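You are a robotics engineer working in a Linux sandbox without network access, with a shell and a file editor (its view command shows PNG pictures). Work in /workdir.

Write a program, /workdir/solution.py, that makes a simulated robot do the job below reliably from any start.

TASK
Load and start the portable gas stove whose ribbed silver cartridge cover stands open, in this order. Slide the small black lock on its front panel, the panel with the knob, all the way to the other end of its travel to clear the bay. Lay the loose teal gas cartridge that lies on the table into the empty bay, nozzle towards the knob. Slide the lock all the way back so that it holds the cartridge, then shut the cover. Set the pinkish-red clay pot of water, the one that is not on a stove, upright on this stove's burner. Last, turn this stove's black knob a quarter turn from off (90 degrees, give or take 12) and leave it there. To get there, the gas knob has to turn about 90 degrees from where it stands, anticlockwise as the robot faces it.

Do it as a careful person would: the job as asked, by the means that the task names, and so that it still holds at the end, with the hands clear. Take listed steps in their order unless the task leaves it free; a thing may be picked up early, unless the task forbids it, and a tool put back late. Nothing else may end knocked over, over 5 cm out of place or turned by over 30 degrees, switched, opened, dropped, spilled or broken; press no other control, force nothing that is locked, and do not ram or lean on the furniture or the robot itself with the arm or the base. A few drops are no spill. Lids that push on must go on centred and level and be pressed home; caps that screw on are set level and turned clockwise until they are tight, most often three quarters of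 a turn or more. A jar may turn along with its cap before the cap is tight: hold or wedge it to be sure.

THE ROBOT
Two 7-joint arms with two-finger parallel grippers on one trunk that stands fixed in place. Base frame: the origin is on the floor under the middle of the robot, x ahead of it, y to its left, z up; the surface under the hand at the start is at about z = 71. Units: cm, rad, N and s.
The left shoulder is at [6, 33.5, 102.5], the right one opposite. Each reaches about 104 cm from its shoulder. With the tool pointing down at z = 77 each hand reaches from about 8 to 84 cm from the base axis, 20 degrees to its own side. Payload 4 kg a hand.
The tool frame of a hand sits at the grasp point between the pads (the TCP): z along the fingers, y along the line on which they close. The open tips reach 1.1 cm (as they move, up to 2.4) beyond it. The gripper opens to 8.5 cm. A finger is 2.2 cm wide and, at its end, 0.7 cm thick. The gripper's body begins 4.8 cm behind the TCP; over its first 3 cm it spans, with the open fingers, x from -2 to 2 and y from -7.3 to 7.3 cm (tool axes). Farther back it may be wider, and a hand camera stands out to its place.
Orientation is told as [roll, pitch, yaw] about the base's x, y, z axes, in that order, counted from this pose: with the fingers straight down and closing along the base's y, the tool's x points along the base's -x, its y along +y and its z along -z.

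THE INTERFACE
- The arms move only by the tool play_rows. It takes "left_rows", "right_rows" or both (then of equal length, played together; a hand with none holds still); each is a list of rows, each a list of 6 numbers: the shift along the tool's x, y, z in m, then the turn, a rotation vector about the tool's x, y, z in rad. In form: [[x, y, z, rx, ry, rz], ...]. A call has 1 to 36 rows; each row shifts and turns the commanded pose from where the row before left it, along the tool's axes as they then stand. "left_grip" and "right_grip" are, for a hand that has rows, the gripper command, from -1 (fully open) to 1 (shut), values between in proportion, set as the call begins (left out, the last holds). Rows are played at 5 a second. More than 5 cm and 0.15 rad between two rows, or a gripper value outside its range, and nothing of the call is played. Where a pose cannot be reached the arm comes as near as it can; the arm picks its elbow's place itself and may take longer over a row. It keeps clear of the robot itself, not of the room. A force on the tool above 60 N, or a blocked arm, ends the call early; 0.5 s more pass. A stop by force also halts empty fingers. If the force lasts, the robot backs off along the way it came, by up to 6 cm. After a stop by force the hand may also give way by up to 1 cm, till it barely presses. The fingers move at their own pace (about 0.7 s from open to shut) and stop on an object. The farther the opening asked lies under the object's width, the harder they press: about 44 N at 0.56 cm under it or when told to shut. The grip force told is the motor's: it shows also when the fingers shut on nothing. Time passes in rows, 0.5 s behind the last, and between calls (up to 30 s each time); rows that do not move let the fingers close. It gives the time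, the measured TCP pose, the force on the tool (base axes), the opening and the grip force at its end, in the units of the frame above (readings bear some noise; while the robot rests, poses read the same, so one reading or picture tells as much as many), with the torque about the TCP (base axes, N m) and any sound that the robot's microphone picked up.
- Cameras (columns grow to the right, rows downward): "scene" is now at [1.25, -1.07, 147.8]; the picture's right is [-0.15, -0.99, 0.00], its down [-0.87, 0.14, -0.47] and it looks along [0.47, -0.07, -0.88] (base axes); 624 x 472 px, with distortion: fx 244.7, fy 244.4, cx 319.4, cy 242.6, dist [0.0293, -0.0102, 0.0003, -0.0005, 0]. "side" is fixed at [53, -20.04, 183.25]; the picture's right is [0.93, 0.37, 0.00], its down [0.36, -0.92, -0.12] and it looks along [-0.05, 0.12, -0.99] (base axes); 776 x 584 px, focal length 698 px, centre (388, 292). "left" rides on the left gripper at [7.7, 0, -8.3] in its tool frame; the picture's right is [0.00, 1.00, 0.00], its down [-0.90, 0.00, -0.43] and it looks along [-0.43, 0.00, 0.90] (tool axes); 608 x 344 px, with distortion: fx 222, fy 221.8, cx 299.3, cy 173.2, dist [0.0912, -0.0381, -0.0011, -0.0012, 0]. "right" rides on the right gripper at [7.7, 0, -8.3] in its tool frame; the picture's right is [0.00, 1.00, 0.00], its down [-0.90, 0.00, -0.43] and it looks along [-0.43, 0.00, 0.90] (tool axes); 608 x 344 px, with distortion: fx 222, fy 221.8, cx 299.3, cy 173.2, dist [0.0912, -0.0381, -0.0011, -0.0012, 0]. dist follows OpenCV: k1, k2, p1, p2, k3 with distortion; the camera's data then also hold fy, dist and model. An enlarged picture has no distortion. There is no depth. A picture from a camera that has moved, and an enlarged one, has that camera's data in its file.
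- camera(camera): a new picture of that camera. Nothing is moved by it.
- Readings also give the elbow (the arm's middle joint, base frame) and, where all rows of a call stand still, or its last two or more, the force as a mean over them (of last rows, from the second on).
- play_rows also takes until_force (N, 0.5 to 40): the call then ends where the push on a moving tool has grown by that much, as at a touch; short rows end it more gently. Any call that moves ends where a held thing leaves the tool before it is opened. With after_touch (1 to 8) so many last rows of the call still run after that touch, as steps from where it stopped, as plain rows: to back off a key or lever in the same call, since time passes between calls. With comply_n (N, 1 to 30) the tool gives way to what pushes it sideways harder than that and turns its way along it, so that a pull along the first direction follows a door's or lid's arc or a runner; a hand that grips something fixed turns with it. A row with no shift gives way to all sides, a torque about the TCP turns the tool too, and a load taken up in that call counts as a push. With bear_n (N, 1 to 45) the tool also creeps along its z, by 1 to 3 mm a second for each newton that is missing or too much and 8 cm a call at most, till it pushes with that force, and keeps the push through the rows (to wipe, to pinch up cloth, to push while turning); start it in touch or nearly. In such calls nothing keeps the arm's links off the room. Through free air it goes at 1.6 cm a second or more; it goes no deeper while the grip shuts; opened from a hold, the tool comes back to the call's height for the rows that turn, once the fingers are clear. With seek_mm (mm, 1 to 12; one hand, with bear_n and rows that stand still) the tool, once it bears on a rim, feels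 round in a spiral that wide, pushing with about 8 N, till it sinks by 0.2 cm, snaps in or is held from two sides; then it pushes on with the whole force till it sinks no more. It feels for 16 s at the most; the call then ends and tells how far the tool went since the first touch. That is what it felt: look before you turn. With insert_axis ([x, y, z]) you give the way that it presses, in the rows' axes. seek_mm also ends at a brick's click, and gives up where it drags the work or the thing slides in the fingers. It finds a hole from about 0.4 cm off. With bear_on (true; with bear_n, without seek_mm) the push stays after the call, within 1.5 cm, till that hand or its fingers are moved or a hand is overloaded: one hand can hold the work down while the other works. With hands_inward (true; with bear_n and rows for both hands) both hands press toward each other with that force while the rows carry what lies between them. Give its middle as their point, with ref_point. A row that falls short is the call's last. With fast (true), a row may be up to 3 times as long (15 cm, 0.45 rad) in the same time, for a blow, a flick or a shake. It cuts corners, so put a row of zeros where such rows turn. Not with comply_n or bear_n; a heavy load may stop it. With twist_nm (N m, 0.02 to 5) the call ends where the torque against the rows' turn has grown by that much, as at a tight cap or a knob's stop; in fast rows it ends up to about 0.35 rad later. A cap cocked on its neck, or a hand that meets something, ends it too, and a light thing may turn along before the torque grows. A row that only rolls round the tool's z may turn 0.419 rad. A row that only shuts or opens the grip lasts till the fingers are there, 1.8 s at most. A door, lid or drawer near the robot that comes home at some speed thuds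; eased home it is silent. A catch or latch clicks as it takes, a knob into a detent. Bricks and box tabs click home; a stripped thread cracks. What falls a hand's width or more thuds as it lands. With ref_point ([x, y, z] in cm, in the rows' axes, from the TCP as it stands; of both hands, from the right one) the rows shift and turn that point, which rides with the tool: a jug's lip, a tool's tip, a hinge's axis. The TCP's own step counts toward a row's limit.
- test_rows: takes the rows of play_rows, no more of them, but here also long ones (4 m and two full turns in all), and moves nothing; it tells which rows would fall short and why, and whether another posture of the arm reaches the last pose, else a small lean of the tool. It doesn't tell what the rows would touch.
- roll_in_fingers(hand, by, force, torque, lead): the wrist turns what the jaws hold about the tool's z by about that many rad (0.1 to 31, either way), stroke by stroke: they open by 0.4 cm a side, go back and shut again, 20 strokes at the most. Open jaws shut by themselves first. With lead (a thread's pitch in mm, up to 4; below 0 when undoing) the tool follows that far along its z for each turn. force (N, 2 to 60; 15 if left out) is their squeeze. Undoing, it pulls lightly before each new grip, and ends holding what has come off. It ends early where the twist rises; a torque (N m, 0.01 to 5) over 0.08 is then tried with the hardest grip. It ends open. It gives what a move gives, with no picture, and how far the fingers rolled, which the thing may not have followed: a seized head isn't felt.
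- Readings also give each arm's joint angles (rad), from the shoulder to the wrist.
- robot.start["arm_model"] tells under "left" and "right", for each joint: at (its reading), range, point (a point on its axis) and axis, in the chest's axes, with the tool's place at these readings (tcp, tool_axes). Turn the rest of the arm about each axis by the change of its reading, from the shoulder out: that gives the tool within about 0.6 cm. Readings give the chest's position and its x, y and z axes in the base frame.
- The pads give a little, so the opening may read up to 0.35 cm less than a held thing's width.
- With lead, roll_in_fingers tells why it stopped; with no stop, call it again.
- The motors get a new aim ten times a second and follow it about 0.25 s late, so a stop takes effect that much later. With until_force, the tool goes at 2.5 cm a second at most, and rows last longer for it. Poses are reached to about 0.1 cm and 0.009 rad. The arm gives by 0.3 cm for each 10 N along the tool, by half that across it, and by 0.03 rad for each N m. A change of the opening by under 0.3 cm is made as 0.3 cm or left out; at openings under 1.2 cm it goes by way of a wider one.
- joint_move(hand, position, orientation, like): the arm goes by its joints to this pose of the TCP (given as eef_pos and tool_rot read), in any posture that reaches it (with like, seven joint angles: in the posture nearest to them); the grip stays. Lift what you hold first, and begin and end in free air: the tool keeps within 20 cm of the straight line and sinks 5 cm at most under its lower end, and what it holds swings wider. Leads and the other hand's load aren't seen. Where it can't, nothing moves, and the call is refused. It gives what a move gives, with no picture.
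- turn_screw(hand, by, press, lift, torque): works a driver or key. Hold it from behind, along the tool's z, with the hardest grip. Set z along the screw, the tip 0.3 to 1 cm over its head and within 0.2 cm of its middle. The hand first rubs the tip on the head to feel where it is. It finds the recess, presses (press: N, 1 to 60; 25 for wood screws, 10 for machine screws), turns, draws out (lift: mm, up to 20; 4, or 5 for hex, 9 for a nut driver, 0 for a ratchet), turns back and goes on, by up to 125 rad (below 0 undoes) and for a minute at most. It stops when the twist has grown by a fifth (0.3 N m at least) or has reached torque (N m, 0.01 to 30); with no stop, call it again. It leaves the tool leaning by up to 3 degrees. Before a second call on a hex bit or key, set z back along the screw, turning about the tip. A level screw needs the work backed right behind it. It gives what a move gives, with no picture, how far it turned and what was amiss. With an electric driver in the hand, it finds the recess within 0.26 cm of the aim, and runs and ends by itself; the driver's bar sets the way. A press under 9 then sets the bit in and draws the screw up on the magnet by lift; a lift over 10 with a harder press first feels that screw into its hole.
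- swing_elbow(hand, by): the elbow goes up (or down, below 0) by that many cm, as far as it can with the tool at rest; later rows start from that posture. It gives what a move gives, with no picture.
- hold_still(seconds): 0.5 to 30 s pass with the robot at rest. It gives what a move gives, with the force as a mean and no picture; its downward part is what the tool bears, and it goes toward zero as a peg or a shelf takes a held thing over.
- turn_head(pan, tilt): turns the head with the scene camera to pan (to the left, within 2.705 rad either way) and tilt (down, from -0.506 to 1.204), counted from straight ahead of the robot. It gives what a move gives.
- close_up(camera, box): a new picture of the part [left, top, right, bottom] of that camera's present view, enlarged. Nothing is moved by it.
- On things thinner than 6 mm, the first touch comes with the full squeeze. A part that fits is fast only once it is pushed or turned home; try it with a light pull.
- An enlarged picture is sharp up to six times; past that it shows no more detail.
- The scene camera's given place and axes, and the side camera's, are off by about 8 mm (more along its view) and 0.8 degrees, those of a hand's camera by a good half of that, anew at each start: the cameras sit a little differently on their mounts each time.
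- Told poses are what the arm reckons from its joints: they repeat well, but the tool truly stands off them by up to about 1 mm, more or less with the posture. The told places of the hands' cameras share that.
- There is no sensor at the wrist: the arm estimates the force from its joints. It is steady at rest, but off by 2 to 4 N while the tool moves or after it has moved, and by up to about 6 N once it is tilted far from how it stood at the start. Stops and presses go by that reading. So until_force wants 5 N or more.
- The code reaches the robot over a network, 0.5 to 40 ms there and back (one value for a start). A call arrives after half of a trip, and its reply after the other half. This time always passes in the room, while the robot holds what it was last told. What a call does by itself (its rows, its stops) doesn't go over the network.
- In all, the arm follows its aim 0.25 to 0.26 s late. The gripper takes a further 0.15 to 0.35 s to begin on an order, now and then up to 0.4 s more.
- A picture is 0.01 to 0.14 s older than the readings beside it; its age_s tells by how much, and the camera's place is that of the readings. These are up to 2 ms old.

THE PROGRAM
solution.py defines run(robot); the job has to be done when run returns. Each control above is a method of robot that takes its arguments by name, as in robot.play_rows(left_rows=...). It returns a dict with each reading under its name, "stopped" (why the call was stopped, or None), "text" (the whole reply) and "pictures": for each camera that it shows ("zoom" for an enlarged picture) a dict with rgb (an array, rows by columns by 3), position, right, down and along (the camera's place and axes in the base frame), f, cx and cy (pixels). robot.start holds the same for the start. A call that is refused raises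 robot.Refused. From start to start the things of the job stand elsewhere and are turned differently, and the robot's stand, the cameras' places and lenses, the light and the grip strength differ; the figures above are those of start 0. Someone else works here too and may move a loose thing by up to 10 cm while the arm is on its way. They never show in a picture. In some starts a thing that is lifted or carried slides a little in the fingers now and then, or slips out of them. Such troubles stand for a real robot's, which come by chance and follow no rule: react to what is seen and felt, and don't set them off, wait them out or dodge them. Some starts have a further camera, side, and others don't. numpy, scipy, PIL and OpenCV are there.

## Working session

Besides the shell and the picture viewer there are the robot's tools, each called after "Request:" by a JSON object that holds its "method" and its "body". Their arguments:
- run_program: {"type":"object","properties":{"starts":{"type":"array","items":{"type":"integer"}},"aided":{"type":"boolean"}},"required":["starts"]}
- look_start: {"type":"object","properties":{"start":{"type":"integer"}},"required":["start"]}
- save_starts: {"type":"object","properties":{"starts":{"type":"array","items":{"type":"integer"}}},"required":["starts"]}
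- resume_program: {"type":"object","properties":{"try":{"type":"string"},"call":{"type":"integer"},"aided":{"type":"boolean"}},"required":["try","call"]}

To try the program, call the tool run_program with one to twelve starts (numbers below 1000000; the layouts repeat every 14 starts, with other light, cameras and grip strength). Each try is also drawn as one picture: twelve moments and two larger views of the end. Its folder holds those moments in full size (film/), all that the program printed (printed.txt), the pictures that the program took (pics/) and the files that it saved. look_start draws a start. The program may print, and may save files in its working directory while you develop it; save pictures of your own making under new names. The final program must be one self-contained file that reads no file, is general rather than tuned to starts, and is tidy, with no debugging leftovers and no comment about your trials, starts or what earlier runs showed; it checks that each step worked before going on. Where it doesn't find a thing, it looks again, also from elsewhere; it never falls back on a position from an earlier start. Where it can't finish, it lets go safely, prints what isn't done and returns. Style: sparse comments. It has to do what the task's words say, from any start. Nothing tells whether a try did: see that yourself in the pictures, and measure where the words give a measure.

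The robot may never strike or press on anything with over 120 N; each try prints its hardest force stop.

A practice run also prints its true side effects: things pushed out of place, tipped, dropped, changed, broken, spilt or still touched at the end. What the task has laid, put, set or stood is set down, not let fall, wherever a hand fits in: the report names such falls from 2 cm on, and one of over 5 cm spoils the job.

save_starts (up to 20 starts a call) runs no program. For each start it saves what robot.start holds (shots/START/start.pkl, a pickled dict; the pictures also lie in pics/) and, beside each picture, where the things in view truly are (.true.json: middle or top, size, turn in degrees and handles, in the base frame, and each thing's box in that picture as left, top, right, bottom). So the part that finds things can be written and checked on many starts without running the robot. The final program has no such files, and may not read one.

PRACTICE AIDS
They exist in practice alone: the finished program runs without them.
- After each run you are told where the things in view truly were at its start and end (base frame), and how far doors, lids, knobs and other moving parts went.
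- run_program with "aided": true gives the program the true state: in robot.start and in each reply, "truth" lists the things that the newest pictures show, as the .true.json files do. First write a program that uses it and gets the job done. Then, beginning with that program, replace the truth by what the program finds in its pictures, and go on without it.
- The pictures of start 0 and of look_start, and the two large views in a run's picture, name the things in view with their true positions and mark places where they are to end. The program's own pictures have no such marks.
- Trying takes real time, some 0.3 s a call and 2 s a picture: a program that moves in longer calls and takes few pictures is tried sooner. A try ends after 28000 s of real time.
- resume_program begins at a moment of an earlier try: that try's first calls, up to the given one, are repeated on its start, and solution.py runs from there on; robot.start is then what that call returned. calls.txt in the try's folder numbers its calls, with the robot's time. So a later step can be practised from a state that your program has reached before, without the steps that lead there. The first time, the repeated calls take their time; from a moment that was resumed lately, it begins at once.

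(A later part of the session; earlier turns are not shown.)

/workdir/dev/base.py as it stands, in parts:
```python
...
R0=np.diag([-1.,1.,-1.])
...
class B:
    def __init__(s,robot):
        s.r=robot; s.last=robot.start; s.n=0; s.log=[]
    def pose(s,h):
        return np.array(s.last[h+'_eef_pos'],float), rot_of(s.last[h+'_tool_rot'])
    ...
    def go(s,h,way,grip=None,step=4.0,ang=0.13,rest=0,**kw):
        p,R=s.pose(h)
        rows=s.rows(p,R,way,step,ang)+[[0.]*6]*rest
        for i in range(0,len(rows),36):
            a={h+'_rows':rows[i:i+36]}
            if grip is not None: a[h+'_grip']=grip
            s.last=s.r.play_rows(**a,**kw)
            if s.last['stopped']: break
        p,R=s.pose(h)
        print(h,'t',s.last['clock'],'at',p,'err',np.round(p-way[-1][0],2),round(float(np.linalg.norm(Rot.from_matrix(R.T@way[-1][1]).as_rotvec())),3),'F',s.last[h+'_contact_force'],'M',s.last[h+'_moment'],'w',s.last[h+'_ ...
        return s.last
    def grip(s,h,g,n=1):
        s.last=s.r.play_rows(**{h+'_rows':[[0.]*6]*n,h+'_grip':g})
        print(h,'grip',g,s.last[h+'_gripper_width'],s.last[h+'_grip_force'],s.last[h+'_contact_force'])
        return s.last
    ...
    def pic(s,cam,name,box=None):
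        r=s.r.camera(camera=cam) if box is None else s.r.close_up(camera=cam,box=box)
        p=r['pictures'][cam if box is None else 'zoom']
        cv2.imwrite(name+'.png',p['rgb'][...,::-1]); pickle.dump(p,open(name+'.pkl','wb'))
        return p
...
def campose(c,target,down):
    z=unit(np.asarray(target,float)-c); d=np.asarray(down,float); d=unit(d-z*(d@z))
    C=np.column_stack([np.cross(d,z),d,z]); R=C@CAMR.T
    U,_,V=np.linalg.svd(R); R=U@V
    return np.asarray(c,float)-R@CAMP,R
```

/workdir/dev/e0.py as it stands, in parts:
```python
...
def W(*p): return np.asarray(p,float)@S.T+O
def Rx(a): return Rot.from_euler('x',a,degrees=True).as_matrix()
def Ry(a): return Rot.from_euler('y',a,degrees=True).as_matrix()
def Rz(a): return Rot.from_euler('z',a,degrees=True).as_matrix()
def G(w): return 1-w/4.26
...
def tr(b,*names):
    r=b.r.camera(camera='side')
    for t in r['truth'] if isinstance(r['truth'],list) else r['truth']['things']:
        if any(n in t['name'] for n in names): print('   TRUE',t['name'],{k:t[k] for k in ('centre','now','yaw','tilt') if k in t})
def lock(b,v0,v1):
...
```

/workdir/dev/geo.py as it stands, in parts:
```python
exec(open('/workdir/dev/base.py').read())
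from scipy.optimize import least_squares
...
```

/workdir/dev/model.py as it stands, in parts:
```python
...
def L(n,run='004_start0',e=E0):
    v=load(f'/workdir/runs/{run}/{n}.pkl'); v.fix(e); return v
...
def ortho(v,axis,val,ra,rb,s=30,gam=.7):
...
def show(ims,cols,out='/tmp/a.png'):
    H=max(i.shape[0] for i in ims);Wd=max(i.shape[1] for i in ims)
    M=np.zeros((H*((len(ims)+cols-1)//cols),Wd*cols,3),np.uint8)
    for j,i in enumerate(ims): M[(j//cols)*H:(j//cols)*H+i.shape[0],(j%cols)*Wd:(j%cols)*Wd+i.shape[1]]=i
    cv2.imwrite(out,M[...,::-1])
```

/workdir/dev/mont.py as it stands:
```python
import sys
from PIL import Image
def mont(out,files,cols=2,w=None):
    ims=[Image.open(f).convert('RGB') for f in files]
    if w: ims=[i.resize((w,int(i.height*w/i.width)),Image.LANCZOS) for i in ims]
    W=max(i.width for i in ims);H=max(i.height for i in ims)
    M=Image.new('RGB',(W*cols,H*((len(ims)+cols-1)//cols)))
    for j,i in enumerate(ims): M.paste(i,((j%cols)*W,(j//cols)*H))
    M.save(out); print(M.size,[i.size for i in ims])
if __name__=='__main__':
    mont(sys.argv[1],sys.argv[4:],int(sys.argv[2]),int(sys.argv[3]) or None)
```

```bash
cd /workdir/runs; d=$(ls -d */ | tail -1); sed 's/ q \[[^]]*\]//' $d/printed.txt
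```

```text
left t 3.3 at [ 34.98  45.03 112.08] err [-0.02  0.03  0.08] 0.006 F [0.4, -2.1, -1.6] M [0.31, 0.23, -0.04] w 8.52 0.1 stop None
right t 6.2 at [31.3   8.04 81.29] err [-0.01 -0.    0.01] 0.005 F [1.8, 0.2, 1.2] M [-0.12, 0.35, 0.11] w 2.64 0.0 stop None
right t 8.7 at [33.77  8.24 78.14] err [0.01 0.   0.01] 0.004 F [2.4, -0.1, 1.0] M [-0.2, 0.43, 0.08] w 2.64 0.0 stop None
right t 10.1 at [33.66  9.09 78.17] err [-0.02 -0.14  0.04] 0.006 F [1.7, -3.0, 0.8] M [-0.06, 0.18, 0.03] w 2.69 1.5 stop None
right t 11.6 at [33.58 10.39 78.12] err [-0.02  0.16 -0.01] 0.003 F [1.7, -0.2, 0.4] M [-0.12, 0.22, 0.04] w 2.69 0.7 stop None
right t 12.9 at [33.53 11.11 78.11] err [ 0.   -0.12 -0.02] 0.001 F [-0.1, -1.8, 2.1] M [-0.31, 0.15, -0.16] w 2.69 1.7 stop None
right t 14.5 at [33.45 12.31 78.11] err [ 0.    0.08 -0.02] 0.001 F [-0.1, -1.7, 1.9] M [-0.33, 0.31, -0.11] w 2.69 1.3 stop None
right t 15.8 at [33.41 12.82 78.12] err [ 0.01 -0.   -0.01] 0.001 F [0.8, -1.3, 1.6] M [-0.25, 0.31, -0.15] w 2.69 0.9 stop None
right t 16.9 at [33.41 13.02 78.11] err [ 0.03 -0.1  -0.02] 0.004 F [0.9, -2.9, 1.7] M [-0.27, 0.29, -0.19] w 2.71 2.0 stop None
right t 18.1 at [33.41 13.06 78.1 ] err [ 0.06 -0.36 -0.03] 0.007 F [0.1, -6.9, 1.8] M [-0.36, 0.3, -0.29] w 2.76 4.1 stop None
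   TRUE cartridge lock {'centre': [43.5, 10.3, 78.2], 'now': -0.0}
   TRUE gas stove {'centre': [49.0, 16.4, 76.0], 'yaw': -86.0, 'tilt': 0}
right t 20.4 at [29.73 12.49 91.04] err [-0.11  0.35  0.11] 0.014 F [1.8, 0.4, -0.4] M [-0.1, 0.16, 0.02] w 2.64 0.0 stop None
right t 24.4 at [ 60.71 -16.79  87.67] err [0.11 0.21 0.17] 0.003 F [0.4, -0.8, 0.3] M [0.19, -0.09, -0.05] w 8.52 0.0 stop None
right t 30.6 at [ 60.57 -17.09  75.44] err [-0.03 -0.09 -0.06] 0.007 F [0.3, -0.9, -0.4] M [0.17, 0.02, 0.08] w 8.52 0.1 stop None
right grip 1 6.43 43.1 [-1.0, -1.0, -0.3]
right t 35.4 at [ 60.67 -16.96  90.46] err [ 0.07  0.04 -0.04] 0.006 F [1.2, -0.3, -3.8] M [-0.04, -0.13, -0.08] w 6.43 43.6 stop None
   TRUE gas cartridge {'centre': [52.9, -16.9, 89.3], 'yaw': -91.0, 'tilt': 89}
right t 38.4 at [58.23  2.07 89.21] err [ 0.   -0.07  0.08] 0.003 F [-0.2, 1.3, -3.8] M [-0.19, -0.44, 0.0] w 6.43 43.6 stop None
   TRUE gas cartridge {'centre': [50.9, 2.0, 86.5], 'yaw': -82.0, 'tilt': 101}
right t 41.3 at [58.2   2.99 85.13] err [0.03 0.05 0.  ] 0.004 F [0.6, 0.9, -2.0] M [-0.22, -0.3, 0.13] w 6.43 43.0 stop None
right t 43.2 at [58.13  3.31 83.12] err [-0.   -0.03 -0.01] 0.006 F [0.9, 2.1, -3.2] M [-0.29, -0.11, 0.17] w 6.43 43.2 stop None
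right t 44.8 at [58.13  3.58 82.12] err [ 0.01  0.04 -0.01] 0.003 F [0.6, 2.0, -1.6] M [-0.38, -0.18, 0.1] w 6.43 43.4 stop None
right t 45.9 at [58.06  3.62 81.66] err [-0.05 -0.02  0.03] 0.002 F [1.0, 2.5, -1.6] M [-0.36, -0.1, 0.03] w 6.43 42.6 stop None
right t 47.2 at [58.19  3.69 81.08] err [ 0.09 -0.05 -0.05] 0.003 F [1.8, 2.0, -1.9] M [-0.39, -0.07, 0.09] w 6.43 42.8 stop None
right t 48.3 at [57.99  3.82 80.71] err [-0.1  -0.02  0.08] 0.003 F [2.7, 1.1, -0.8] M [-0.35, 0.12, 0.26] w 6.43 43.5 stop None
right t 49.6 at [58.18  3.98 80.3 ] err [0.09 0.04 0.17] 0.014 F [3.5, 0.6, 2.7] M [-0.23, 0.64, 0.33] w 6.43 43.5 stop None
   TRUE gas cartridge {'centre': [50.8, 3.9, 77.5], 'yaw': -82.0, 'tilt': 102}
   TRUE cartridge cover {'centre': [51.7, -4.2, 77.3], 'now': 100.0}
   TRUE gas stove {'centre': [49.0, 16.4, 76.0], 'yaw': -86.0, 'tilt': 0}
right grip -0.619718309859155 6.89 0.0 [2.1, 1.8, -0.6]
   TRUE gas cartridge {'centre': [50.9, 4.0, 76.2], 'yaw': -84.0, 'tilt': 90}
   TRUE cartridge cover {'centre': [51.7, -4.2, 77.3], 'now': 100.0}
   TRUE gas stove {'centre': [49.0, 16.4, 76.0], 'yaw': -86.0, 'tilt': 0}
right t 58.1 at [58.1   1.52 92.08] err [-0.26 -0.07 -0.22] 0.017 F [0.7, 0.9, -1.5] M [-0.18, -0.16, -0.16] w 6.89 0.0 stop None
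   TRUE gas cartridge {'centre': [50.9, 4.0, 76.2], 'yaw': -84.0, 'tilt': 90}
   TRUE cartridge cover {'centre': [51.7, -4.2, 77.3], 'now': 100.0}
   TRUE gas stove {'centre': [49.0, 16.4, 76.0], 'yaw': -86.0, 'tilt': 0}
```

```bash
cd /workdir/runs/005_start0; python3 ../../dev/mont.py /tmp/a.png 3 608 lock5.png pre.png held1.png over.png in.png rel.png out.png s_in.png s_over.png
```

```text
(1824, 1374) [(608, 344), (608, 344), (608, 344), (608, 344), (608, 344), (608, 344), (608, 344), (608, 458), (608, 457)]
```

View /tmp/a.png

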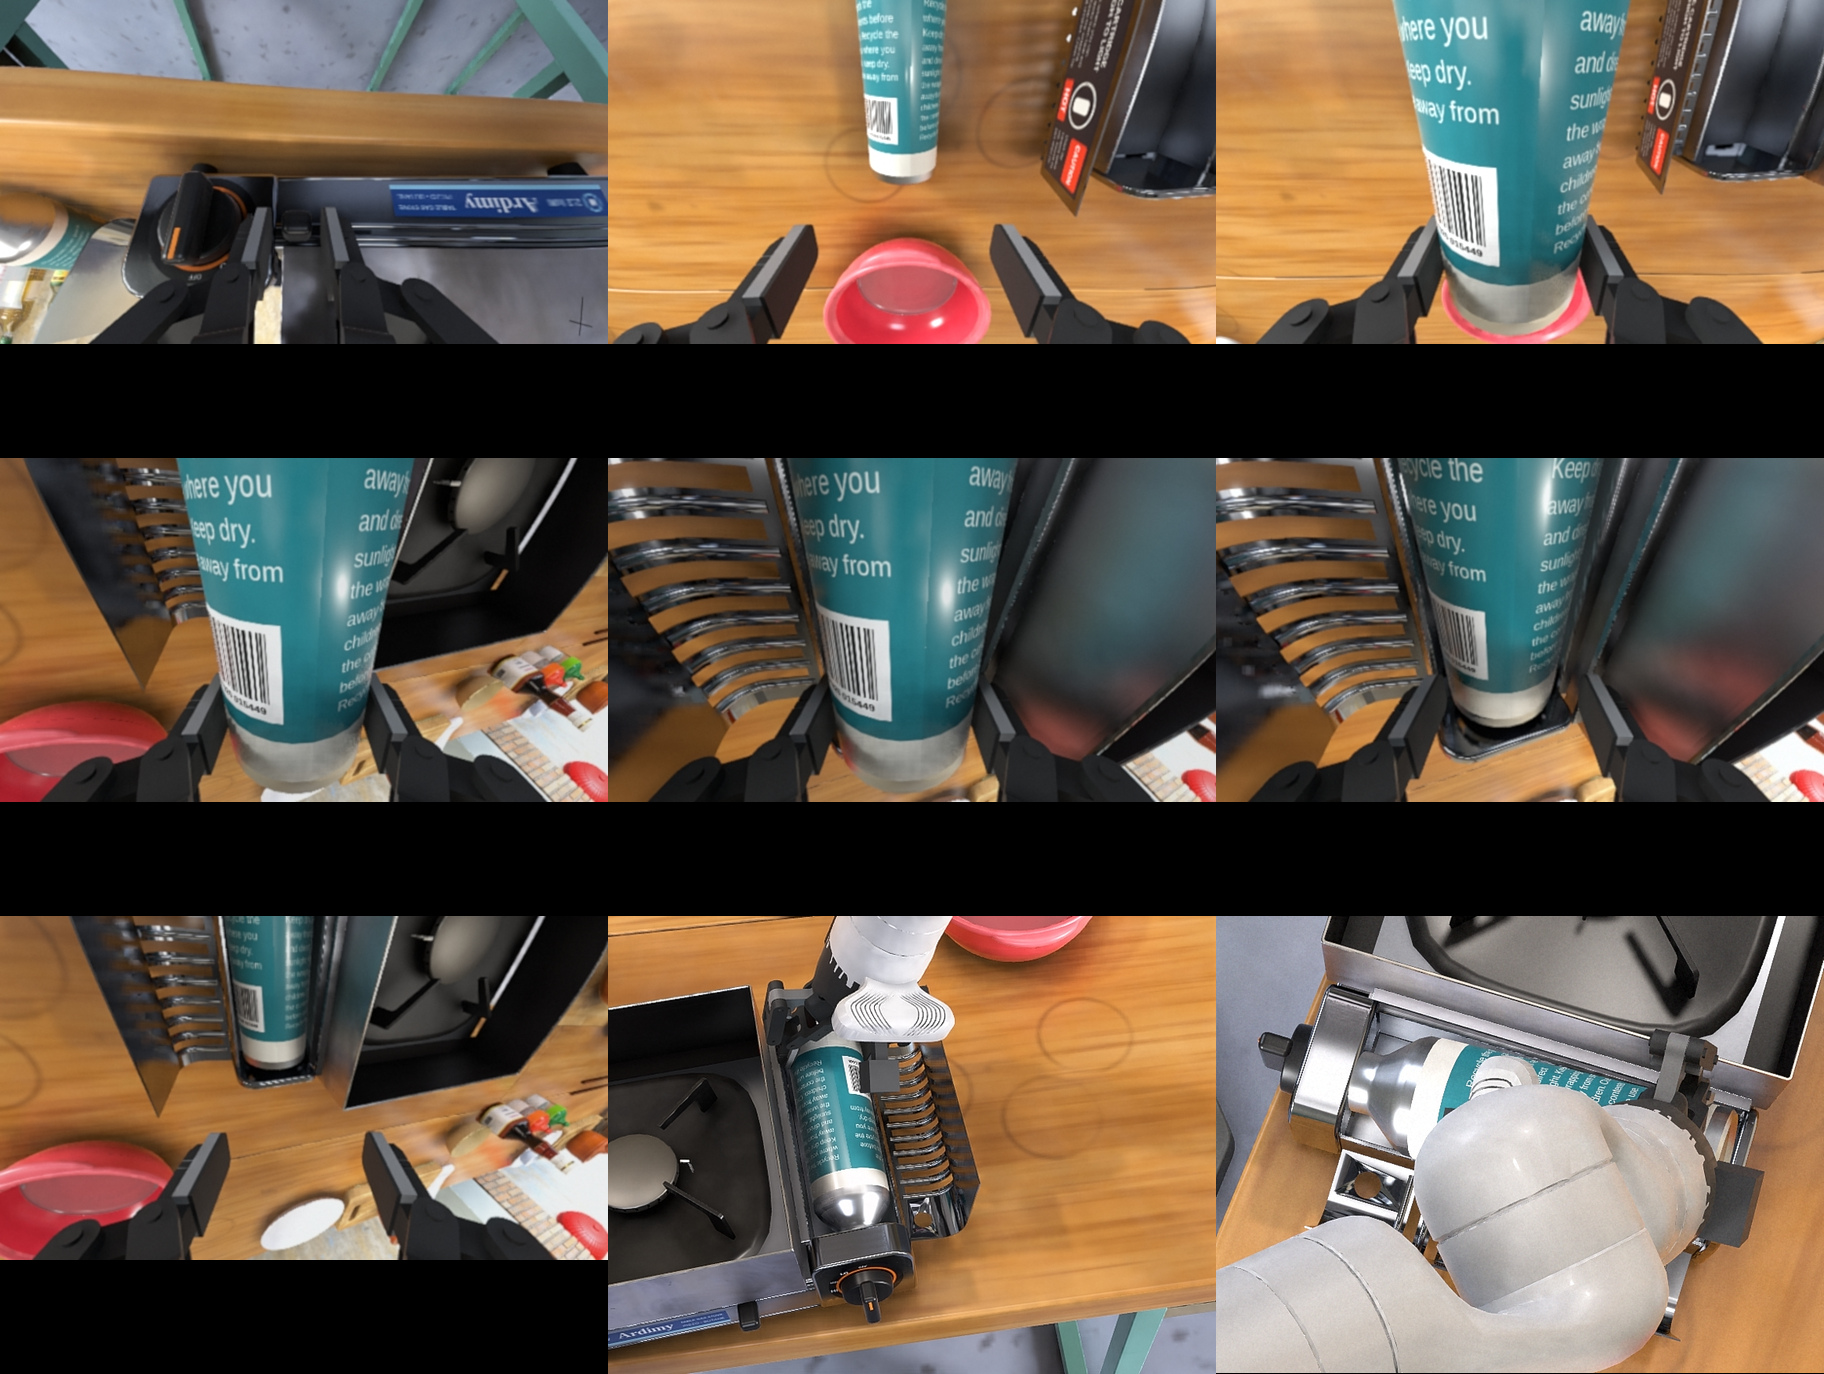

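```bash
cd /workdir; python3 - <<'EOF'
s=open('dev/base.py').read()
s=s.replace("s.n=0; s.log=[]","s.n=0; s.log=[]; s.cmd={h:s.pose(h) for h in ('left','right')}")
s=s.replace("""        p,R=s.pose(h)
        rows=s.rows(p,R,way,step,ang)+""","""        p,R=s.cmd[h]
        rows=s.rows(p,R,way,step,ang)+""")
s=s.replace("""        p,R=s.pose(h)
        print(h,'t'""","""        p,R=s.pose(h)
        s.cmd[h]=(p,R) if s.last['stopped'] else (np.array(way[-1][0],float),way[-1][1])
        snd=[l for l in s.last['text'].split('\\n') if 'sound' in l or 'hear' in l]
        if snd: print(snd)
        print(h,'t'""")
open('dev/base.py','w').write(s)
EOF
cat > dev/e2.py <<'EOF'
def cover_tip(a,along=5.0,out=0.0):
    # a: opening angle in degrees; point on the plate's outer face
    q=Rx(a)@[0,along,4.72+out]
    return W(1.0,-4.17+q[1],4.2+q[2])
def run(robot):
    b=B(robot)
    b.go('right',[(W(-10,0,24),R0)])
    b.pic('right','loaded')
    lock(b,9.65,5.45)
    b.go('right',[(W(-8,0,24),R0)],grip=1)
    b.pic('right','locked')
    def cp(a,out,roll):
        R=S@Rx(roll)@R0
        return cover_tip(a,out=out)-R[:,2]*2.4,R
    p,R=cp(100,2.5,40)
    b.go('right',[(p+[0,0,10],R),(p,R)])
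    tr(b,'cover')
    for a in (90,75,60,45,30,15,5,0,-2,-4):
        b.go('right',[cp(a,0.5,25+15*a/100)],step=.7,rest=2)
        tr(b,'cover','gas stove')
        if a in(60,0): b.pic('scene','cov%d'%a,[240,160,360,275])
        if b.last['right_contact_force'][2]>8: break
    p,R=b.pose('right')
    b.go('right',[(p+[0,0,12],R),(W(-8,0,24),R0)],grip=1)
    tr(b,'cover','gas stove','lock','gas cartridge')
    b.grip('right',-1,4)
    b.pic('right','shut')
    b.pic('scene','shut_scene',[170,165,330,285])
    c=np.array([81.6,-16.5,75])
    for i,(cam,d,box) in enumerate([((62,-16.5,106),(1,0,0),[200,100,400,230]),((52,-20,86),(1,0,0),[200,100,400,230]),((70,-40,100),(0,1,0),[200,100,400,230])]):
        if i==2: 
            p,R=campose(np.array([76,4,100.]),c,(0.2,-1,0))
        else: p,R=campose(np.array(cam,float),c,d)
        b.go('right',[(p+[0,0,6],R),(p,R)],rest=2)
        b.pic('right',f'pot{i}');b.pic('right',f'potz{i}',box)
EOF
cat dev/base.py dev/e0.py dev/e2.py > solution.py
```

```text
(no output)
```

Request:
{"method": "resume_program", "body": {"try": "runs/005_start0", "call": 41, "aided": true}}

```text
start 0: the program ran to its end; ended at 113 s after 54 calls; force stops 0; side effects: none; picture: runs/006_start0/film.png
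truly, at the start (base frame, cm): cartridge lock middle [43.9, 6.1, 78.2], slid to 4.2 (shut 0.0, open 4.2); gas cartridge middle [52.8, -17.0, 74.2], turned -90.0 degrees; first stove cartridge bay top [51.1, 4.2, 72.9], turned -86.0 degrees; cartridge cover middle [51.8, -4.2, 77.3], turned to 100.0 degrees (shut 0.0, open 100.0); clay pot middle [81.6, -16.5, 74.5], turned -175.0 degrees; first stove burner top [48.7, 21.2, 80.9], turned -86.0 degrees; gas knob middle [36.0, 2.9, 76.1], turned to 0.0 degrees (shut 0.0, open 100.0); wind guard middle [48.7, 21.2, 80.9], turned -86.0 degrees; gas stove middle [49.0, 16.4, 76.0], turned -86.0 degrees; folded hand towel middle [46.1, 43.1, 72.2], its own corners [[36.7, 48.3, 71.3], [36.6, 47.5, 71.9], [35.7, 46.6, 72.4], [37.3, 48.3, 73.0]], 27% lying open
truly, at the end (base frame, cm): cartridge lock middle [43.8, 6.1, 78.2], slid to 4.2 (shut 0.0, open 4.2); gas cartridge middle [50.9, 4.0, 76.2], turned -84.0 degrees; first stove cartridge bay top [51.1, 4.2, 72.9], turned -86.0 degrees; cartridge cover middle [51.2, 2.8, 78.9], turned to -0.0 degrees (shut 0.0, open 100.0); clay pot middle [81.6, -16.5, 74.5], turned -175.0 degrees; first stove burner top [48.7, 21.2, 80.9], turned -86.0 degrees; gas knob middle [35.9, 3.0, 76.1], turned to 0.0 degrees (shut 0.0, open 100.0); wooden pestle middle [48.1, 67.2, 85.1], turned -100.0 degrees; folded hand towel middle [46.1, 43.1, 72.2], its own corners [[36.7, 48.3, 71.3], [36.6, 47.5, 71.9], [35.7, 46.6, 72.4], [37.3, 48.3, 73.0]], 27% lying open; wind guard middle [48.7, 21.2, 80.9], turned -86.0 degrees; wooden mortar middle [46.7, 70.4, 79.4], turned -50.0 degrees; gas stove middle [49.0, 16.4, 76.0], turned -86.0 degrees
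truly, parts that move: cartridge lock slides from 0 (shut) to 42 (open) mm: 42 at the start, -0 to 42 on the way, 42 at the end; cartridge cover turns from 0 (shut) to 100 (open) degrees: 100 at the start, -0 to 100 on the way, -0 at the end; gas knob turns from 0 (shut) to 100 (open) degrees: 0 at the start, 0 to 0 on the way, 0 at the end
 None
   TRUE cartridge cover {'centre': [51.2, 2.8, 78.9], 'now': -0.0}
   TRUE gas stove {'centre': [49.0, 16.4, 76.0], 'yaw': -86.0, 'tilt': 0}
right t 94.2 at [51.04  3.4  82.93] err [-0.06 -0.05 -0.07] 0.004 F [0.3, 0.6, -0.3] M [-0.06, -0.22, 0.0] w 0.0 34.5 q [-0.024, 0.974, -0.894, 1.562, 0.485, 0.672, 2.354] stop None
   TRUE cartridge cover {'centre': [51.2, 2.8, 78.9], 'now': -0.0}
   TRUE gas stove {'centre': [49.0, 16.4, 76.0], 'yaw': -86.0, 'tilt': 0}
right t 95.4 at [51.04  3.96 82.52] err [-0.02  0.01 -0.08] 0.008 F [-0.4, 1.2, 0.1] M [-0.25, -0.2, 0.13] w 0.0 34.4 q [0.005, 0.972, -0.873, 1.552, 0.496, 0.67, 2.334] stop None
   TRUE cartridge cover {'centre': [51.2, 2.8, 78.9], 'now': -0.0}
   TRUE gas stove {'centre': [49.0, 16.4, 76.0], 'yaw': -86.0, 'tilt': 0}
right t 96.6 at [51.05  4.09 82.36] err [ 0.   -0.05 -0.06] 0.009 F [0.3, 0.3, -0.4] M [-0.12, -0.12, 0.13] w 0.0 34.8 q [0.017, 0.974, -0.866, 1.545, 0.497, 0.675, 2.328] stop None
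   TRUE cartridge cover {'centre': [51.2, 2.8, 78.9], 'now': -0.0}
   TRUE gas stove {'centre': [49.0, 16.4, 76.0], 'yaw': -86.0, 'tilt': 0}
right t 97.8 at [50.96  4.28 82.32] err [-0.07 -0.04  0.08] 0.006 F [-1.0, -1.4, 2.0] M [-0.08, -0.2, 0.12] w 0.0 35.1 q [0.023, 0.976, -0.864, 1.543, 0.497, 0.675, 2.325] stop None
   TRUE cartridge cover {'centre': [51.2, 2.8, 78.9], 'now': -0.0}
   TRUE gas stove {'centre': [49.0, 16.4, 76.0], 'yaw': -86.0, 'tilt': 0}
right t 100.1 at [42.01  3.52 94.92] err [-0.06  0.09 -0.08] 0.005 F [-0.4, 0.7, 0.0] M [-0.08, -0.19, -0.05] w 0.0 34.6 q [0.36, 0.689, -0.782, 1.393, 0.494, 1.258, 1.965] stop None
   TRUE cartridge lock {'centre': [43.8, 6.1, 78.2], 'now': 4.2}
   TRUE gas cartridge {'centre': [50.9, 4.0, 76.2], 'yaw': -84.0, 'tilt': 90}
   TRUE cartridge cover {'centre': [51.2, 2.8, 78.9], 'now': -0.0}
   TRUE gas stove {'centre': [49.0, 16.4, 76.0], 'yaw': -86.0, 'tilt': 0}
right grip -1 8.52 0.0 [-0.4, 0.8, -0.1]
right t 105.7 at [ 70.58 -16.36  98.74] err [-0.05  0.14  0.06] 0.007 F [-0.8, 0.3, -0.5] M [-0.02, -0.21, -0.16] w 8.52 0.0 q [0.061, 0.934, -0.698, 0.721, 0.607, 1.508, 2.642] stop None
right t 109.5 at [ 63.29 -19.68  85.35] err [-0.01  0.09  0.09] 0.005 F [2.1, 1.5, 1.4] M [-0.41, 0.42, 0.03] w 8.52 0.0 q [0.508, 0.677, 0.463, 2.138, 0.632, -0.555, 2.063] stop None
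right t 112.9 at [75.47 -7.77 97.32] err [-2.75 -2.46  3.37] 0.243 F [-0.1, -0.1, 0.3] M [0.16, 0.04, -0.11] w 8.52 0.1 q [0.489, 1.213, 0.353, 0.047, -0.019, 1.742, 1.578] stop None
```

```bash
cd /workdir/runs; d=$(ls -d */ | tail -1); echo $d; sed 's/ q \[[^]]*\]//' $d/printed.txt | head -48
```

```text
006_start0/
right t 60.5 at [40.02  3.28 94.85] err [-0.06  0.01 -0.15] 0.008 F [-1.0, 1.1, -0.2] M [-0.09, -0.4, -0.08] w 6.89 0.0 stop None
right t 63.6 at [30.98 12.22 81.2 ] err [ 0.   -0.01 -0.08] 0.004 F [0.9, -0.5, 1.4] M [-0.06, 0.35, 0.0] w 2.71 0.1 stop None
right t 66.1 at [33.45 12.36 78.03] err [ 0.02 -0.07 -0.1 ] 0.004 F [0.1, 1.7, 2.3] M [-0.44, 0.27, -0.13] w 2.69 0.0 stop None
right t 67.7 at [33.47 11.5  78.02] err [-0.04  0.07 -0.11] 0.003 F [-0.7, 4.5, -0.2] M [-0.37, 0.24, -0.22] w 2.71 1.3 stop None
right t 69.2 at [33.55 10.46 78.01] err [-0.04  0.03 -0.12] 0.005 F [-0.4, 3.8, -0.1] M [-0.22, 0.46, -0.14] w 2.71 1.0 stop None
right t 70.5 at [33.63  9.51 78.01] err [-0.04  0.08 -0.12] 0.003 F [0.1, 4.0, 0.4] M [-0.27, 0.41, -0.13] w 2.71 1.0 stop None
right t 71.9 at [33.72  8.47 78.01] err [-0.03  0.03 -0.12] 0.003 F [0.4, 3.8, 1.1] M [-0.24, 0.64, -0.09] w 2.71 1.2 stop None
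right t 73.2 at [33.74  7.88 78.03] err [-0.05  0.04 -0.1 ] 0.003 F [-0.3, 3.7, 0.9] M [-0.26, 0.45, -0.12] w 2.71 1.5 stop None
right t 74.3 at [33.78  7.72 78.02] err [-0.04  0.18 -0.11] 0.005 F [-0.9, 5.6, 0.2] M [-0.3, 0.37, -0.09] w 2.76 1.5 stop None
right t 75.4 at [33.79  7.69 78.01] err [-0.05  0.45 -0.12] 0.008 F [0.5, 8.7, -0.9] M [-0.26, 0.37, -0.07] w 2.76 3.2 stop None
   TRUE cartridge lock {'centre': [43.8, 6.1, 78.2], 'now': 4.2}
   TRUE gas stove {'centre': [49.0, 16.4, 76.0], 'yaw': -86.0, 'tilt': 0}
right t 78.0 at [30.13  8.04 90.87] err [-0.04  0.08 -0.06] 0.003 F [0.7, 1.1, -0.6] M [-0.29, 0.03, -0.21] w 2.71 0.1 stop None
right t 79.7 at [42.09  3.5  94.98] err [ 0.02  0.07 -0.02] 0.005 F [-0.4, 0.5, -0.8] M [-0.12, -0.1, -0.1] w 0.0 34.5 stop None
right t 82.2 at [52.1  -9.48 80.76] err [-0.02  0.04  0.05] 0.007 F [0.6, 0.3, 0.2] M [-0.15, -0.23, 0.15] w 0.0 34.5 stop None
   TRUE cartridge cover {'centre': [51.7, -4.2, 77.3], 'now': 100.0}
right t 84.2 at [51.91 -6.73 82.11] err [ 0.01 -0.01  0.03] 0.007 F [0.0, -1.5, -2.3] M [0.3, -0.2, 0.02] w 0.0 34.8 stop None
   TRUE cartridge cover {'centre': [51.6, -3.8, 78.0], 'now': 89.8}
   TRUE gas stove {'centre': [49.0, 16.4, 76.0], 'yaw': -86.0, 'tilt': 0}
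right t 86.5 at [51.78 -5.19 83.3 ] err [ 0.   -0.01 -0.02] 0.006 F [0.6, -0.6, -0.1] M [-0.02, -0.3, -0.03] w 0.0 34.6 stop None
   TRUE cartridge cover {'centre': [51.6, -3.0, 78.8], 'now': 76.6}
   TRUE gas stove {'centre': [49.0, 16.4, 76.0], 'yaw': -86.0, 'tilt': 0}
right t 88.1 at [51.62 -3.36 84.11] err [-0.02  0.02 -0.02] 0.007 F [0.0, 0.3, -1.2] M [-0.12, -0.33, 0.05] w 0.0 34.5 stop None
   TRUE cartridge cover {'centre': [51.5, -2.0, 79.4], 'now': 62.4}
   TRUE gas stove {'centre': [49.0, 16.4, 76.0], 'yaw': -86.0, 'tilt': 0}
right t 89.7 at [51.46 -1.43 84.44] err [-0.02  0.01 -0.03] 0.005 F [0.2, 0.8, -0.1] M [-0.19, -0.21, 0.1] w 0.0 34.6 stop None
   TRUE cartridge cover {'centre': [51.4, -0.9, 79.8], 'now': 48.2}
   TRUE gas stove {'centre': [49.0, 16.4, 76.0], 'yaw': -86.0, 'tilt': 0}
right t 91.3 at [51.29  0.49 84.25] err [-0.04 -0.02 -0.06] 0.003 F [0.9, 0.7, -0.3] M [-0.11, -0.35, 0.08] w 0.0 34.7 stop None
   TRUE cartridge cover {'centre': [51.3, 0.2, 79.9], 'now': 33.6}
   TRUE gas stove {'centre': [49.0, 16.4, 76.0], 'yaw': -86.0, 'tilt': 0}
['heard: thud']
right t 92.9 at [51.2   2.33 83.63] err [ 0.01 -0.02 -0.04] 0.002 F [1.3, 0.9, -1.1] M [-0.1, 0.02, 0.15] w 0.0 34.8 stop None
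   TRUE cartridge cover {'centre': [51.2, 2.8, 78.9], 'now': -0.0}
   TRUE gas stove {'centre': [49.0, 16.4, 76.0], 'yaw': -86.0, 'tilt': 0}
right t 94.2 at [51.04  3.4  82.93] err [-0.06 -0.05 -0.07] 0.004 F [0.3, 0.6, -0.3] M [-0.06, -0.22, 0.0] w 0.0 34.5 stop None
   TRUE cartridge cover {'centre': [51.2, 2.8, 78.9], 'now': -0.0}
   TRUE gas stove {'centre': [49.0, 16.4, 76.0], 'yaw': -86.0, 'tilt': 0}
right t 95.4 at [51.04  3.96 82.52] err [-0.02  0.01 -0.08] 0.008 F [-0.4, 1.2, 0.1] M [-0.25, -0.2, 0.13] w 0.0 34.4 stop None
   TRUE cartridge cover {'centre': [51.2, 2.8, 78.9], 'now': -0.0}
   TRUE gas stove {'centre': [49.0, 16.4, 76.0], 'yaw': -86.0, 'tilt': 0}
right t 96.6 at [51.05  4.09 82.36] err [ 0.   -0.05 -0.06] 0.009 F [0.3, 0.3, -0.4] M [-0.12, -0.12, 0.13] w 0.0 34.8 stop None
   TRUE cartridge cover {'centre': [51.2, 2.8, 78.9], 'now': -0.0}
   TRUE gas stove {'centre': [49.0, 16.4, 76.0], 'yaw': -86.0, 'tilt': 0}
right t 97.8 at [50.96  4.28 82.32] err [-0.07 -0.04  0.08] 0.006 F [-1.0, -1.4, 2.0] M [-0.08, -0.2, 0.12] w 0.0 35.1 stop None
   TRUE cartridge cover {'centre': [51.2, 2.8, 78.9], 'now': -0.0}
   TRUE gas stove {'centre': [49.0, 16.4, 76.0], 'yaw': -86.0, 'tilt': 0}
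right t 100.1 at [42.01  3.52 94.92] err [-0.06  0.09 -0.08] 0.005 F [-0.4, 0.7, 0.0] M [-0.08, -0.19, -0.05] w 0.0 34.6 stop None
```

```bash
cd /workdir/runs/006_start0; python3 ../../dev/mont.py /tmp/a.png 3 608 loaded.png locked.png shut.png potz0.png potz1.png potz2.png; cat > /tmp/o.py <<'EOF'
exec(open('/workdir/dev/model.py').read())
import builtins
O=np.array([81.6,-16.5,71]);S=np.eye(3)
show([ortho(L('potz1','006_start0'),0,0,(-13,13),(-3,12),30),ortho(L('potz0','006_start0'),2,7.1,(-13,13),(-13,13),24)],2,'/tmp/b.png')
EOF
python3 /tmp/o.py
```

```text
(1824, 692) [(608, 344), (608, 344), (608, 344), (608, 346), (608, 346), (608, 346)]
```

View /tmp/a.png

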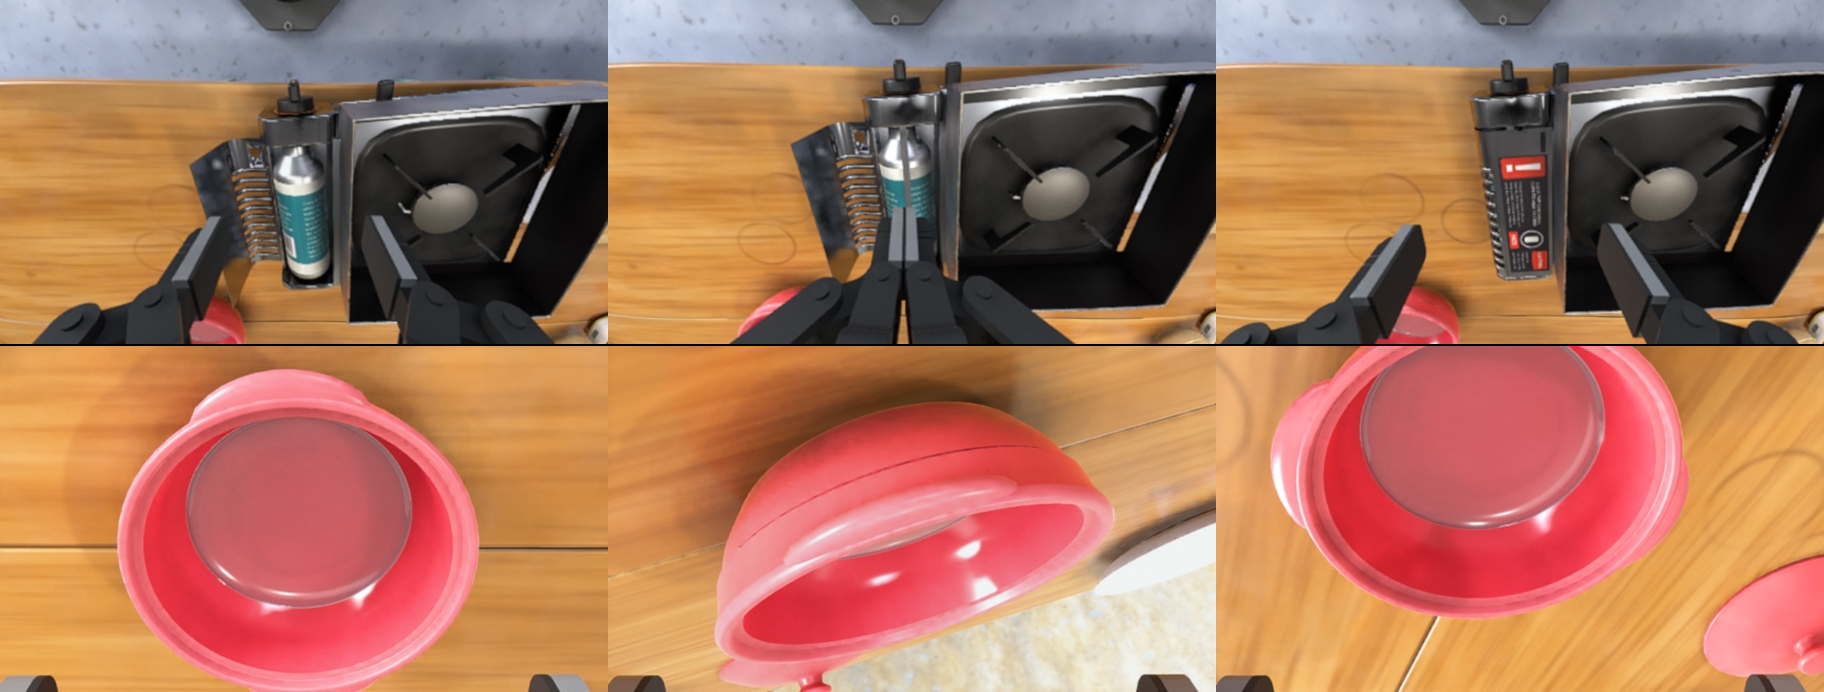

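View /tmp/b.png

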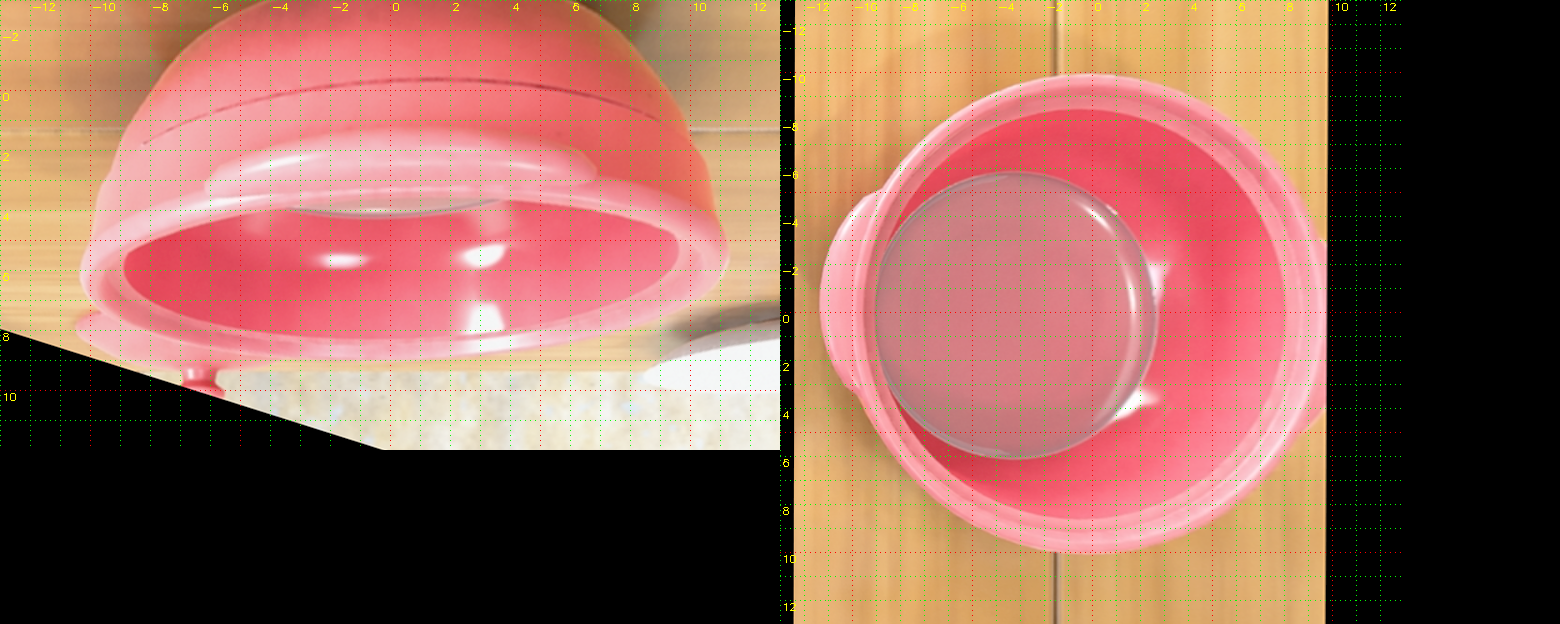

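```bash
cd /workdir; cat > dev/e3.py <<'EOF'
def run(robot):
    b=B(robot)
    c=np.array([81.6,-16.5,71]); az=-110
    def pp(c,az,lean=12,r=8.9,w=5.4):
        R=Rz(az+90)@Rx(lean)@R0
        return c+Rz(az)@[r,0,w],R
    p,R=pp(c,az)
    b.go('right',[(np.array([62,-18,95]),R0),(p-R[:,2]*8,R)],grip=G(4))
    b.go('right',[(p,R)],step=1,until_force=8)
    b.grip('right',1,3)
    tr(b,'pot');b.pic('right','g0')
    for h in (1,2,4,17):
        b.go('right',[(p+[0,0,h],R)],step=1,rest=4)
        tr(b,'pot')
    b.pic('right','g1')
    c2=W(0,17.2,9.9)
    p2,R2=pp(c2,az)
    b.go('right',[(p2+[0,0,7.1],R2)],step=2,rest=4); tr(b,'pot')
    b.pic('right','g2');b.pic('scene','s2',[170,150,330,285])
    for h in (2,1,.5,0,-.3):
        b.go('right',[(p2+[0,0,h],R2)],step=.5,rest=3); tr(b,'pot')
    b.grip('right',G(4),5); tr(b,'pot','gas stove')
    b.go('right',[(p2-R2[:,2]*8,R2),(W(-20,0,20),R0)],step=2)
    tr(b,'pot','gas stove')
    b.grip('right',1,4)
    def kp(a,roll,gap=0.6):
        R=S@Rx(roll)@Ry(-30)@R0
        q=Rx(-a)@[0,-gap,1.75]
        n=Rx(-a)@[0,1,0]
        tip=W(-15.5,q[1],5.13+q[2])
        return tip-R[:,2]*2.4-R[:,1]*0.65,R
    p,R=kp(0,25,1.4)
    b.go('right',[(p-R[:,2]*5,R),(p,R)],step=2)
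    b.pic('right','k0')
    for a in (0,15,30,45,60,70,80,90):
        b.go('right',[kp(a,25-a*.4)],step=.2,rest=2)
        tr(b,'knob','gas stove')
    b.pic('right','k1')
    p,R=kp(90,-11,3)
    b.go('right',[(p,R),(p-R[:,2]*7,R)],step=1)
    b.grip('right',-1,4)
    b.pic('right','k2');tr(b,'knob','gas stove')
    b.pic('scene','s3',[170,150,330,285])
EOF
cat dev/base.py dev/e0.py dev/e3.py > solution.py; tail -3 runs/006_start0/calls.txt
```

```text
93 112.9 s play_rows
94 112.9 s camera
95 113.0 s close_up
```

Request:
{"method": "resume_program", "body": {"try": "runs/006_start0", "call": 95, "aided": true}}

```text
start 0: the program ran to its end; ended at 181 s after 57 calls; force stops 0; side effects: none; picture: runs/007_start0/film.png
truly, at the start (base frame, cm): cartridge lock middle [43.9, 6.1, 78.2], slid to 4.2 (shut 0.0, open 4.2); gas cartridge middle [52.8, -17.0, 74.2], turned -90.0 degrees; first stove cartridge bay top [51.1, 4.2, 72.9], turned -86.0 degrees; cartridge cover middle [51.8, -4.2, 77.3], turned to 100.0 degrees (shut 0.0, open 100.0); clay pot middle [81.6, -16.5, 74.5], turned -175.0 degrees; first stove burner top [48.7, 21.2, 80.9], turned -86.0 degrees; gas knob middle [36.0, 2.9, 76.1], turned to 0.0 degrees (shut 0.0, open 100.0); wind guard middle [48.7, 21.2, 80.9], turned -86.0 degrees; gas stove middle [49.0, 16.4, 76.0], turned -86.0 degrees; folded hand towel middle [46.1, 43.1, 72.2], its own corners [[36.7, 48.3, 71.3], [36.6, 47.5, 71.9], [35.7, 46.6, 72.4], [37.3, 48.3, 73.0]], 27% lying open
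truly, at the end (base frame, cm): cartridge lock middle [43.8, 6.1, 78.2], slid to 4.2 (shut 0.0, open 4.2); gas cartridge middle [50.9, 4.0, 76.2], turned -84.0 degrees; cartridge cover middle [51.2, 2.8, 78.9], turned to -0.0 degrees (shut 0.0, open 100.0); clay pot middle [48.5, 21.5, 84.4], turned -174.0 degrees; first stove burner top [48.7, 21.2, 80.9], turned -86.0 degrees; gas knob middle [35.9, 3.0, 76.1], turned to 0.0 degrees (shut 0.0, open 100.0); wind guard middle [48.7, 21.2, 80.9], turned -86.0 degrees; gas stove middle [49.0, 16.4, 76.0], turned -86.0 degrees; wooden pestle middle [48.1, 67.2, 85.1], turned -100.0 degrees; folded hand towel middle [46.1, 43.1, 72.2], its own corners [[36.7, 48.3, 71.3], [36.6, 47.5, 71.9], [35.7, 46.6, 72.4], [37.3, 48.3, 73.0]], 27% lying open; wooden mortar middle [46.7, 70.4, 79.4], turned -50.0 degrees
truly, parts that move: cartridge lock slides from 0 (shut) to 42 (open) mm: 42 at the start, 0 to 42 on the way, 42 at the end; cartridge cover turns from 0 (shut) to 100 (open) degrees: 100 at the start, -0 to 100 on the way, -0 at the end; gas knob turns from 0 (shut) to 100 (open) degrees: 0 at the start, 0 to 0 on the way, 0 at the end
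7  4.79] 0.079 F [1.5, 0.8, 0.5] M [-0.3, 0.2, -0.03] w 0.0 35.9 q [1.491, 0.44, 0.492, 2.417, -0.325, -0.152, 2.384] stop None
   TRUE gas knob {'centre': [35.9, 3.0, 76.1], 'now': 0.0}
   TRUE gas stove {'centre': [49.0, 16.4, 76.0], 'yaw': -86.0, 'tilt': 0}
right t 166.2 at [30.89  0.53 84.65] err [-2.57 -1.47  4.83] 0.074 F [0.3, 0.7, 0.3] M [-0.2, 0.0, -0.03] w 0.0 35.3 q [1.724, 0.501, 0.733, 2.327, -0.365, 0.038, 2.409] stop None
   TRUE gas knob {'centre': [35.9, 3.0, 76.1], 'now': 0.0}
   TRUE gas stove {'centre': [49.0, 16.4, 76.0], 'yaw': -86.0, 'tilt': 0}
right t 168.0 at [30.84  1.18 84.61] err [-2.57 -1.48  4.83] 0.072 F [0.9, 0.7, 1.1] M [-0.15, 0.17, -0.13] w 0.0 35.4 q [1.852, 0.581, 0.871, 2.236, -0.332, 0.206, 2.377] stop None
   TRUE gas knob {'centre': [35.9, 3.0, 76.1], 'now': 0.0}
   TRUE gas stove {'centre': [49.0, 16.4, 76.0], 'yaw': -86.0, 'tilt': 0}
right t 170.2 at [30.77  1.75 84.41] err [-2.59 -1.52  4.82] 0.074 F [1.2, 0.4, 1.8] M [-0.09, 0.28, -0.21] w 0.0 35.2 q [1.881, 0.642, 0.883, 2.135, -0.169, 0.358, 2.22] stop None
   TRUE gas knob {'centre': [35.9, 3.0, 76.1], 'now': 0.0}
   TRUE gas stove {'centre': [49.0, 16.4, 76.0], 'yaw': -86.0, 'tilt': 0}
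right t 172.2 at [30.76  2.18 84.12] err [-2.57 -1.46  4.72] 0.071 F [0.6, -0.6, 0.1] M [0.09, 0.01, -0.06] w 0.0 35.2 q [1.831, 0.649, 0.78, 2.072, 0.045, 0.436, 2.019] stop None
   TRUE gas knob {'centre': [35.9, 3.0, 76.1], 'now': 0.0}
   TRUE gas stove {'centre': [49.0, 16.4, 76.0], 'yaw': -86.0, 'tilt': 0}
right t 174.2 at [30.68  2.45 83.83] err [-2.62 -1.52  4.66] 0.074 F [2.2, 0.3, 1.2] M [-0.03, 0.29, -0.13] w 0.0 35.6 q [1.772, 0.66, 0.675, 2.004, 0.185, 0.539, 1.894] stop None
   TRUE gas knob {'centre': [35.9, 3.0, 76.1], 'now': 0.0}
   TRUE gas stove {'centre': [49.0, 16.4, 76.0], 'yaw': -86.0, 'tilt': 0}
right t 175.6 at [30.64  2.77 83.57] err [-2.64 -1.48  4.68] 0.077 F [0.9, -0.3, -0.2] M [0.16, -0.03, -0.06] w 0.0 34.9 q [1.74, 0.689, 0.614, 1.941, 0.243, 0.632, 1.859] stop None
   TRUE gas knob {'centre': [35.9, 3.0, 76.1], 'now': 0.0}
   TRUE gas stove {'centre': [49.0, 16.4, 76.0], 'yaw': -86.0, 'tilt': 0}
right t 178.2 at [27.51  3.99 92.11] err [-2.19 -1.14  4.86] 0.076 F [-0.2, 0.2, -0.6] M [-0.11, -0.13, -0.25] w 0.0 35.5 q [1.843, 0.525, 0.639, 1.84, 0.271, 0.906, 1.855] stop None
right grip -1 8.52 0.0 [0.0, 0.1, -0.6]
   TRUE gas knob {'centre': [35.9, 3.0, 76.1], 'now': 0.0}
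   TRUE gas stove {'centre': [49.0, 16.4, 76.0], 'yaw': -86.0, 'tilt': 0}
```

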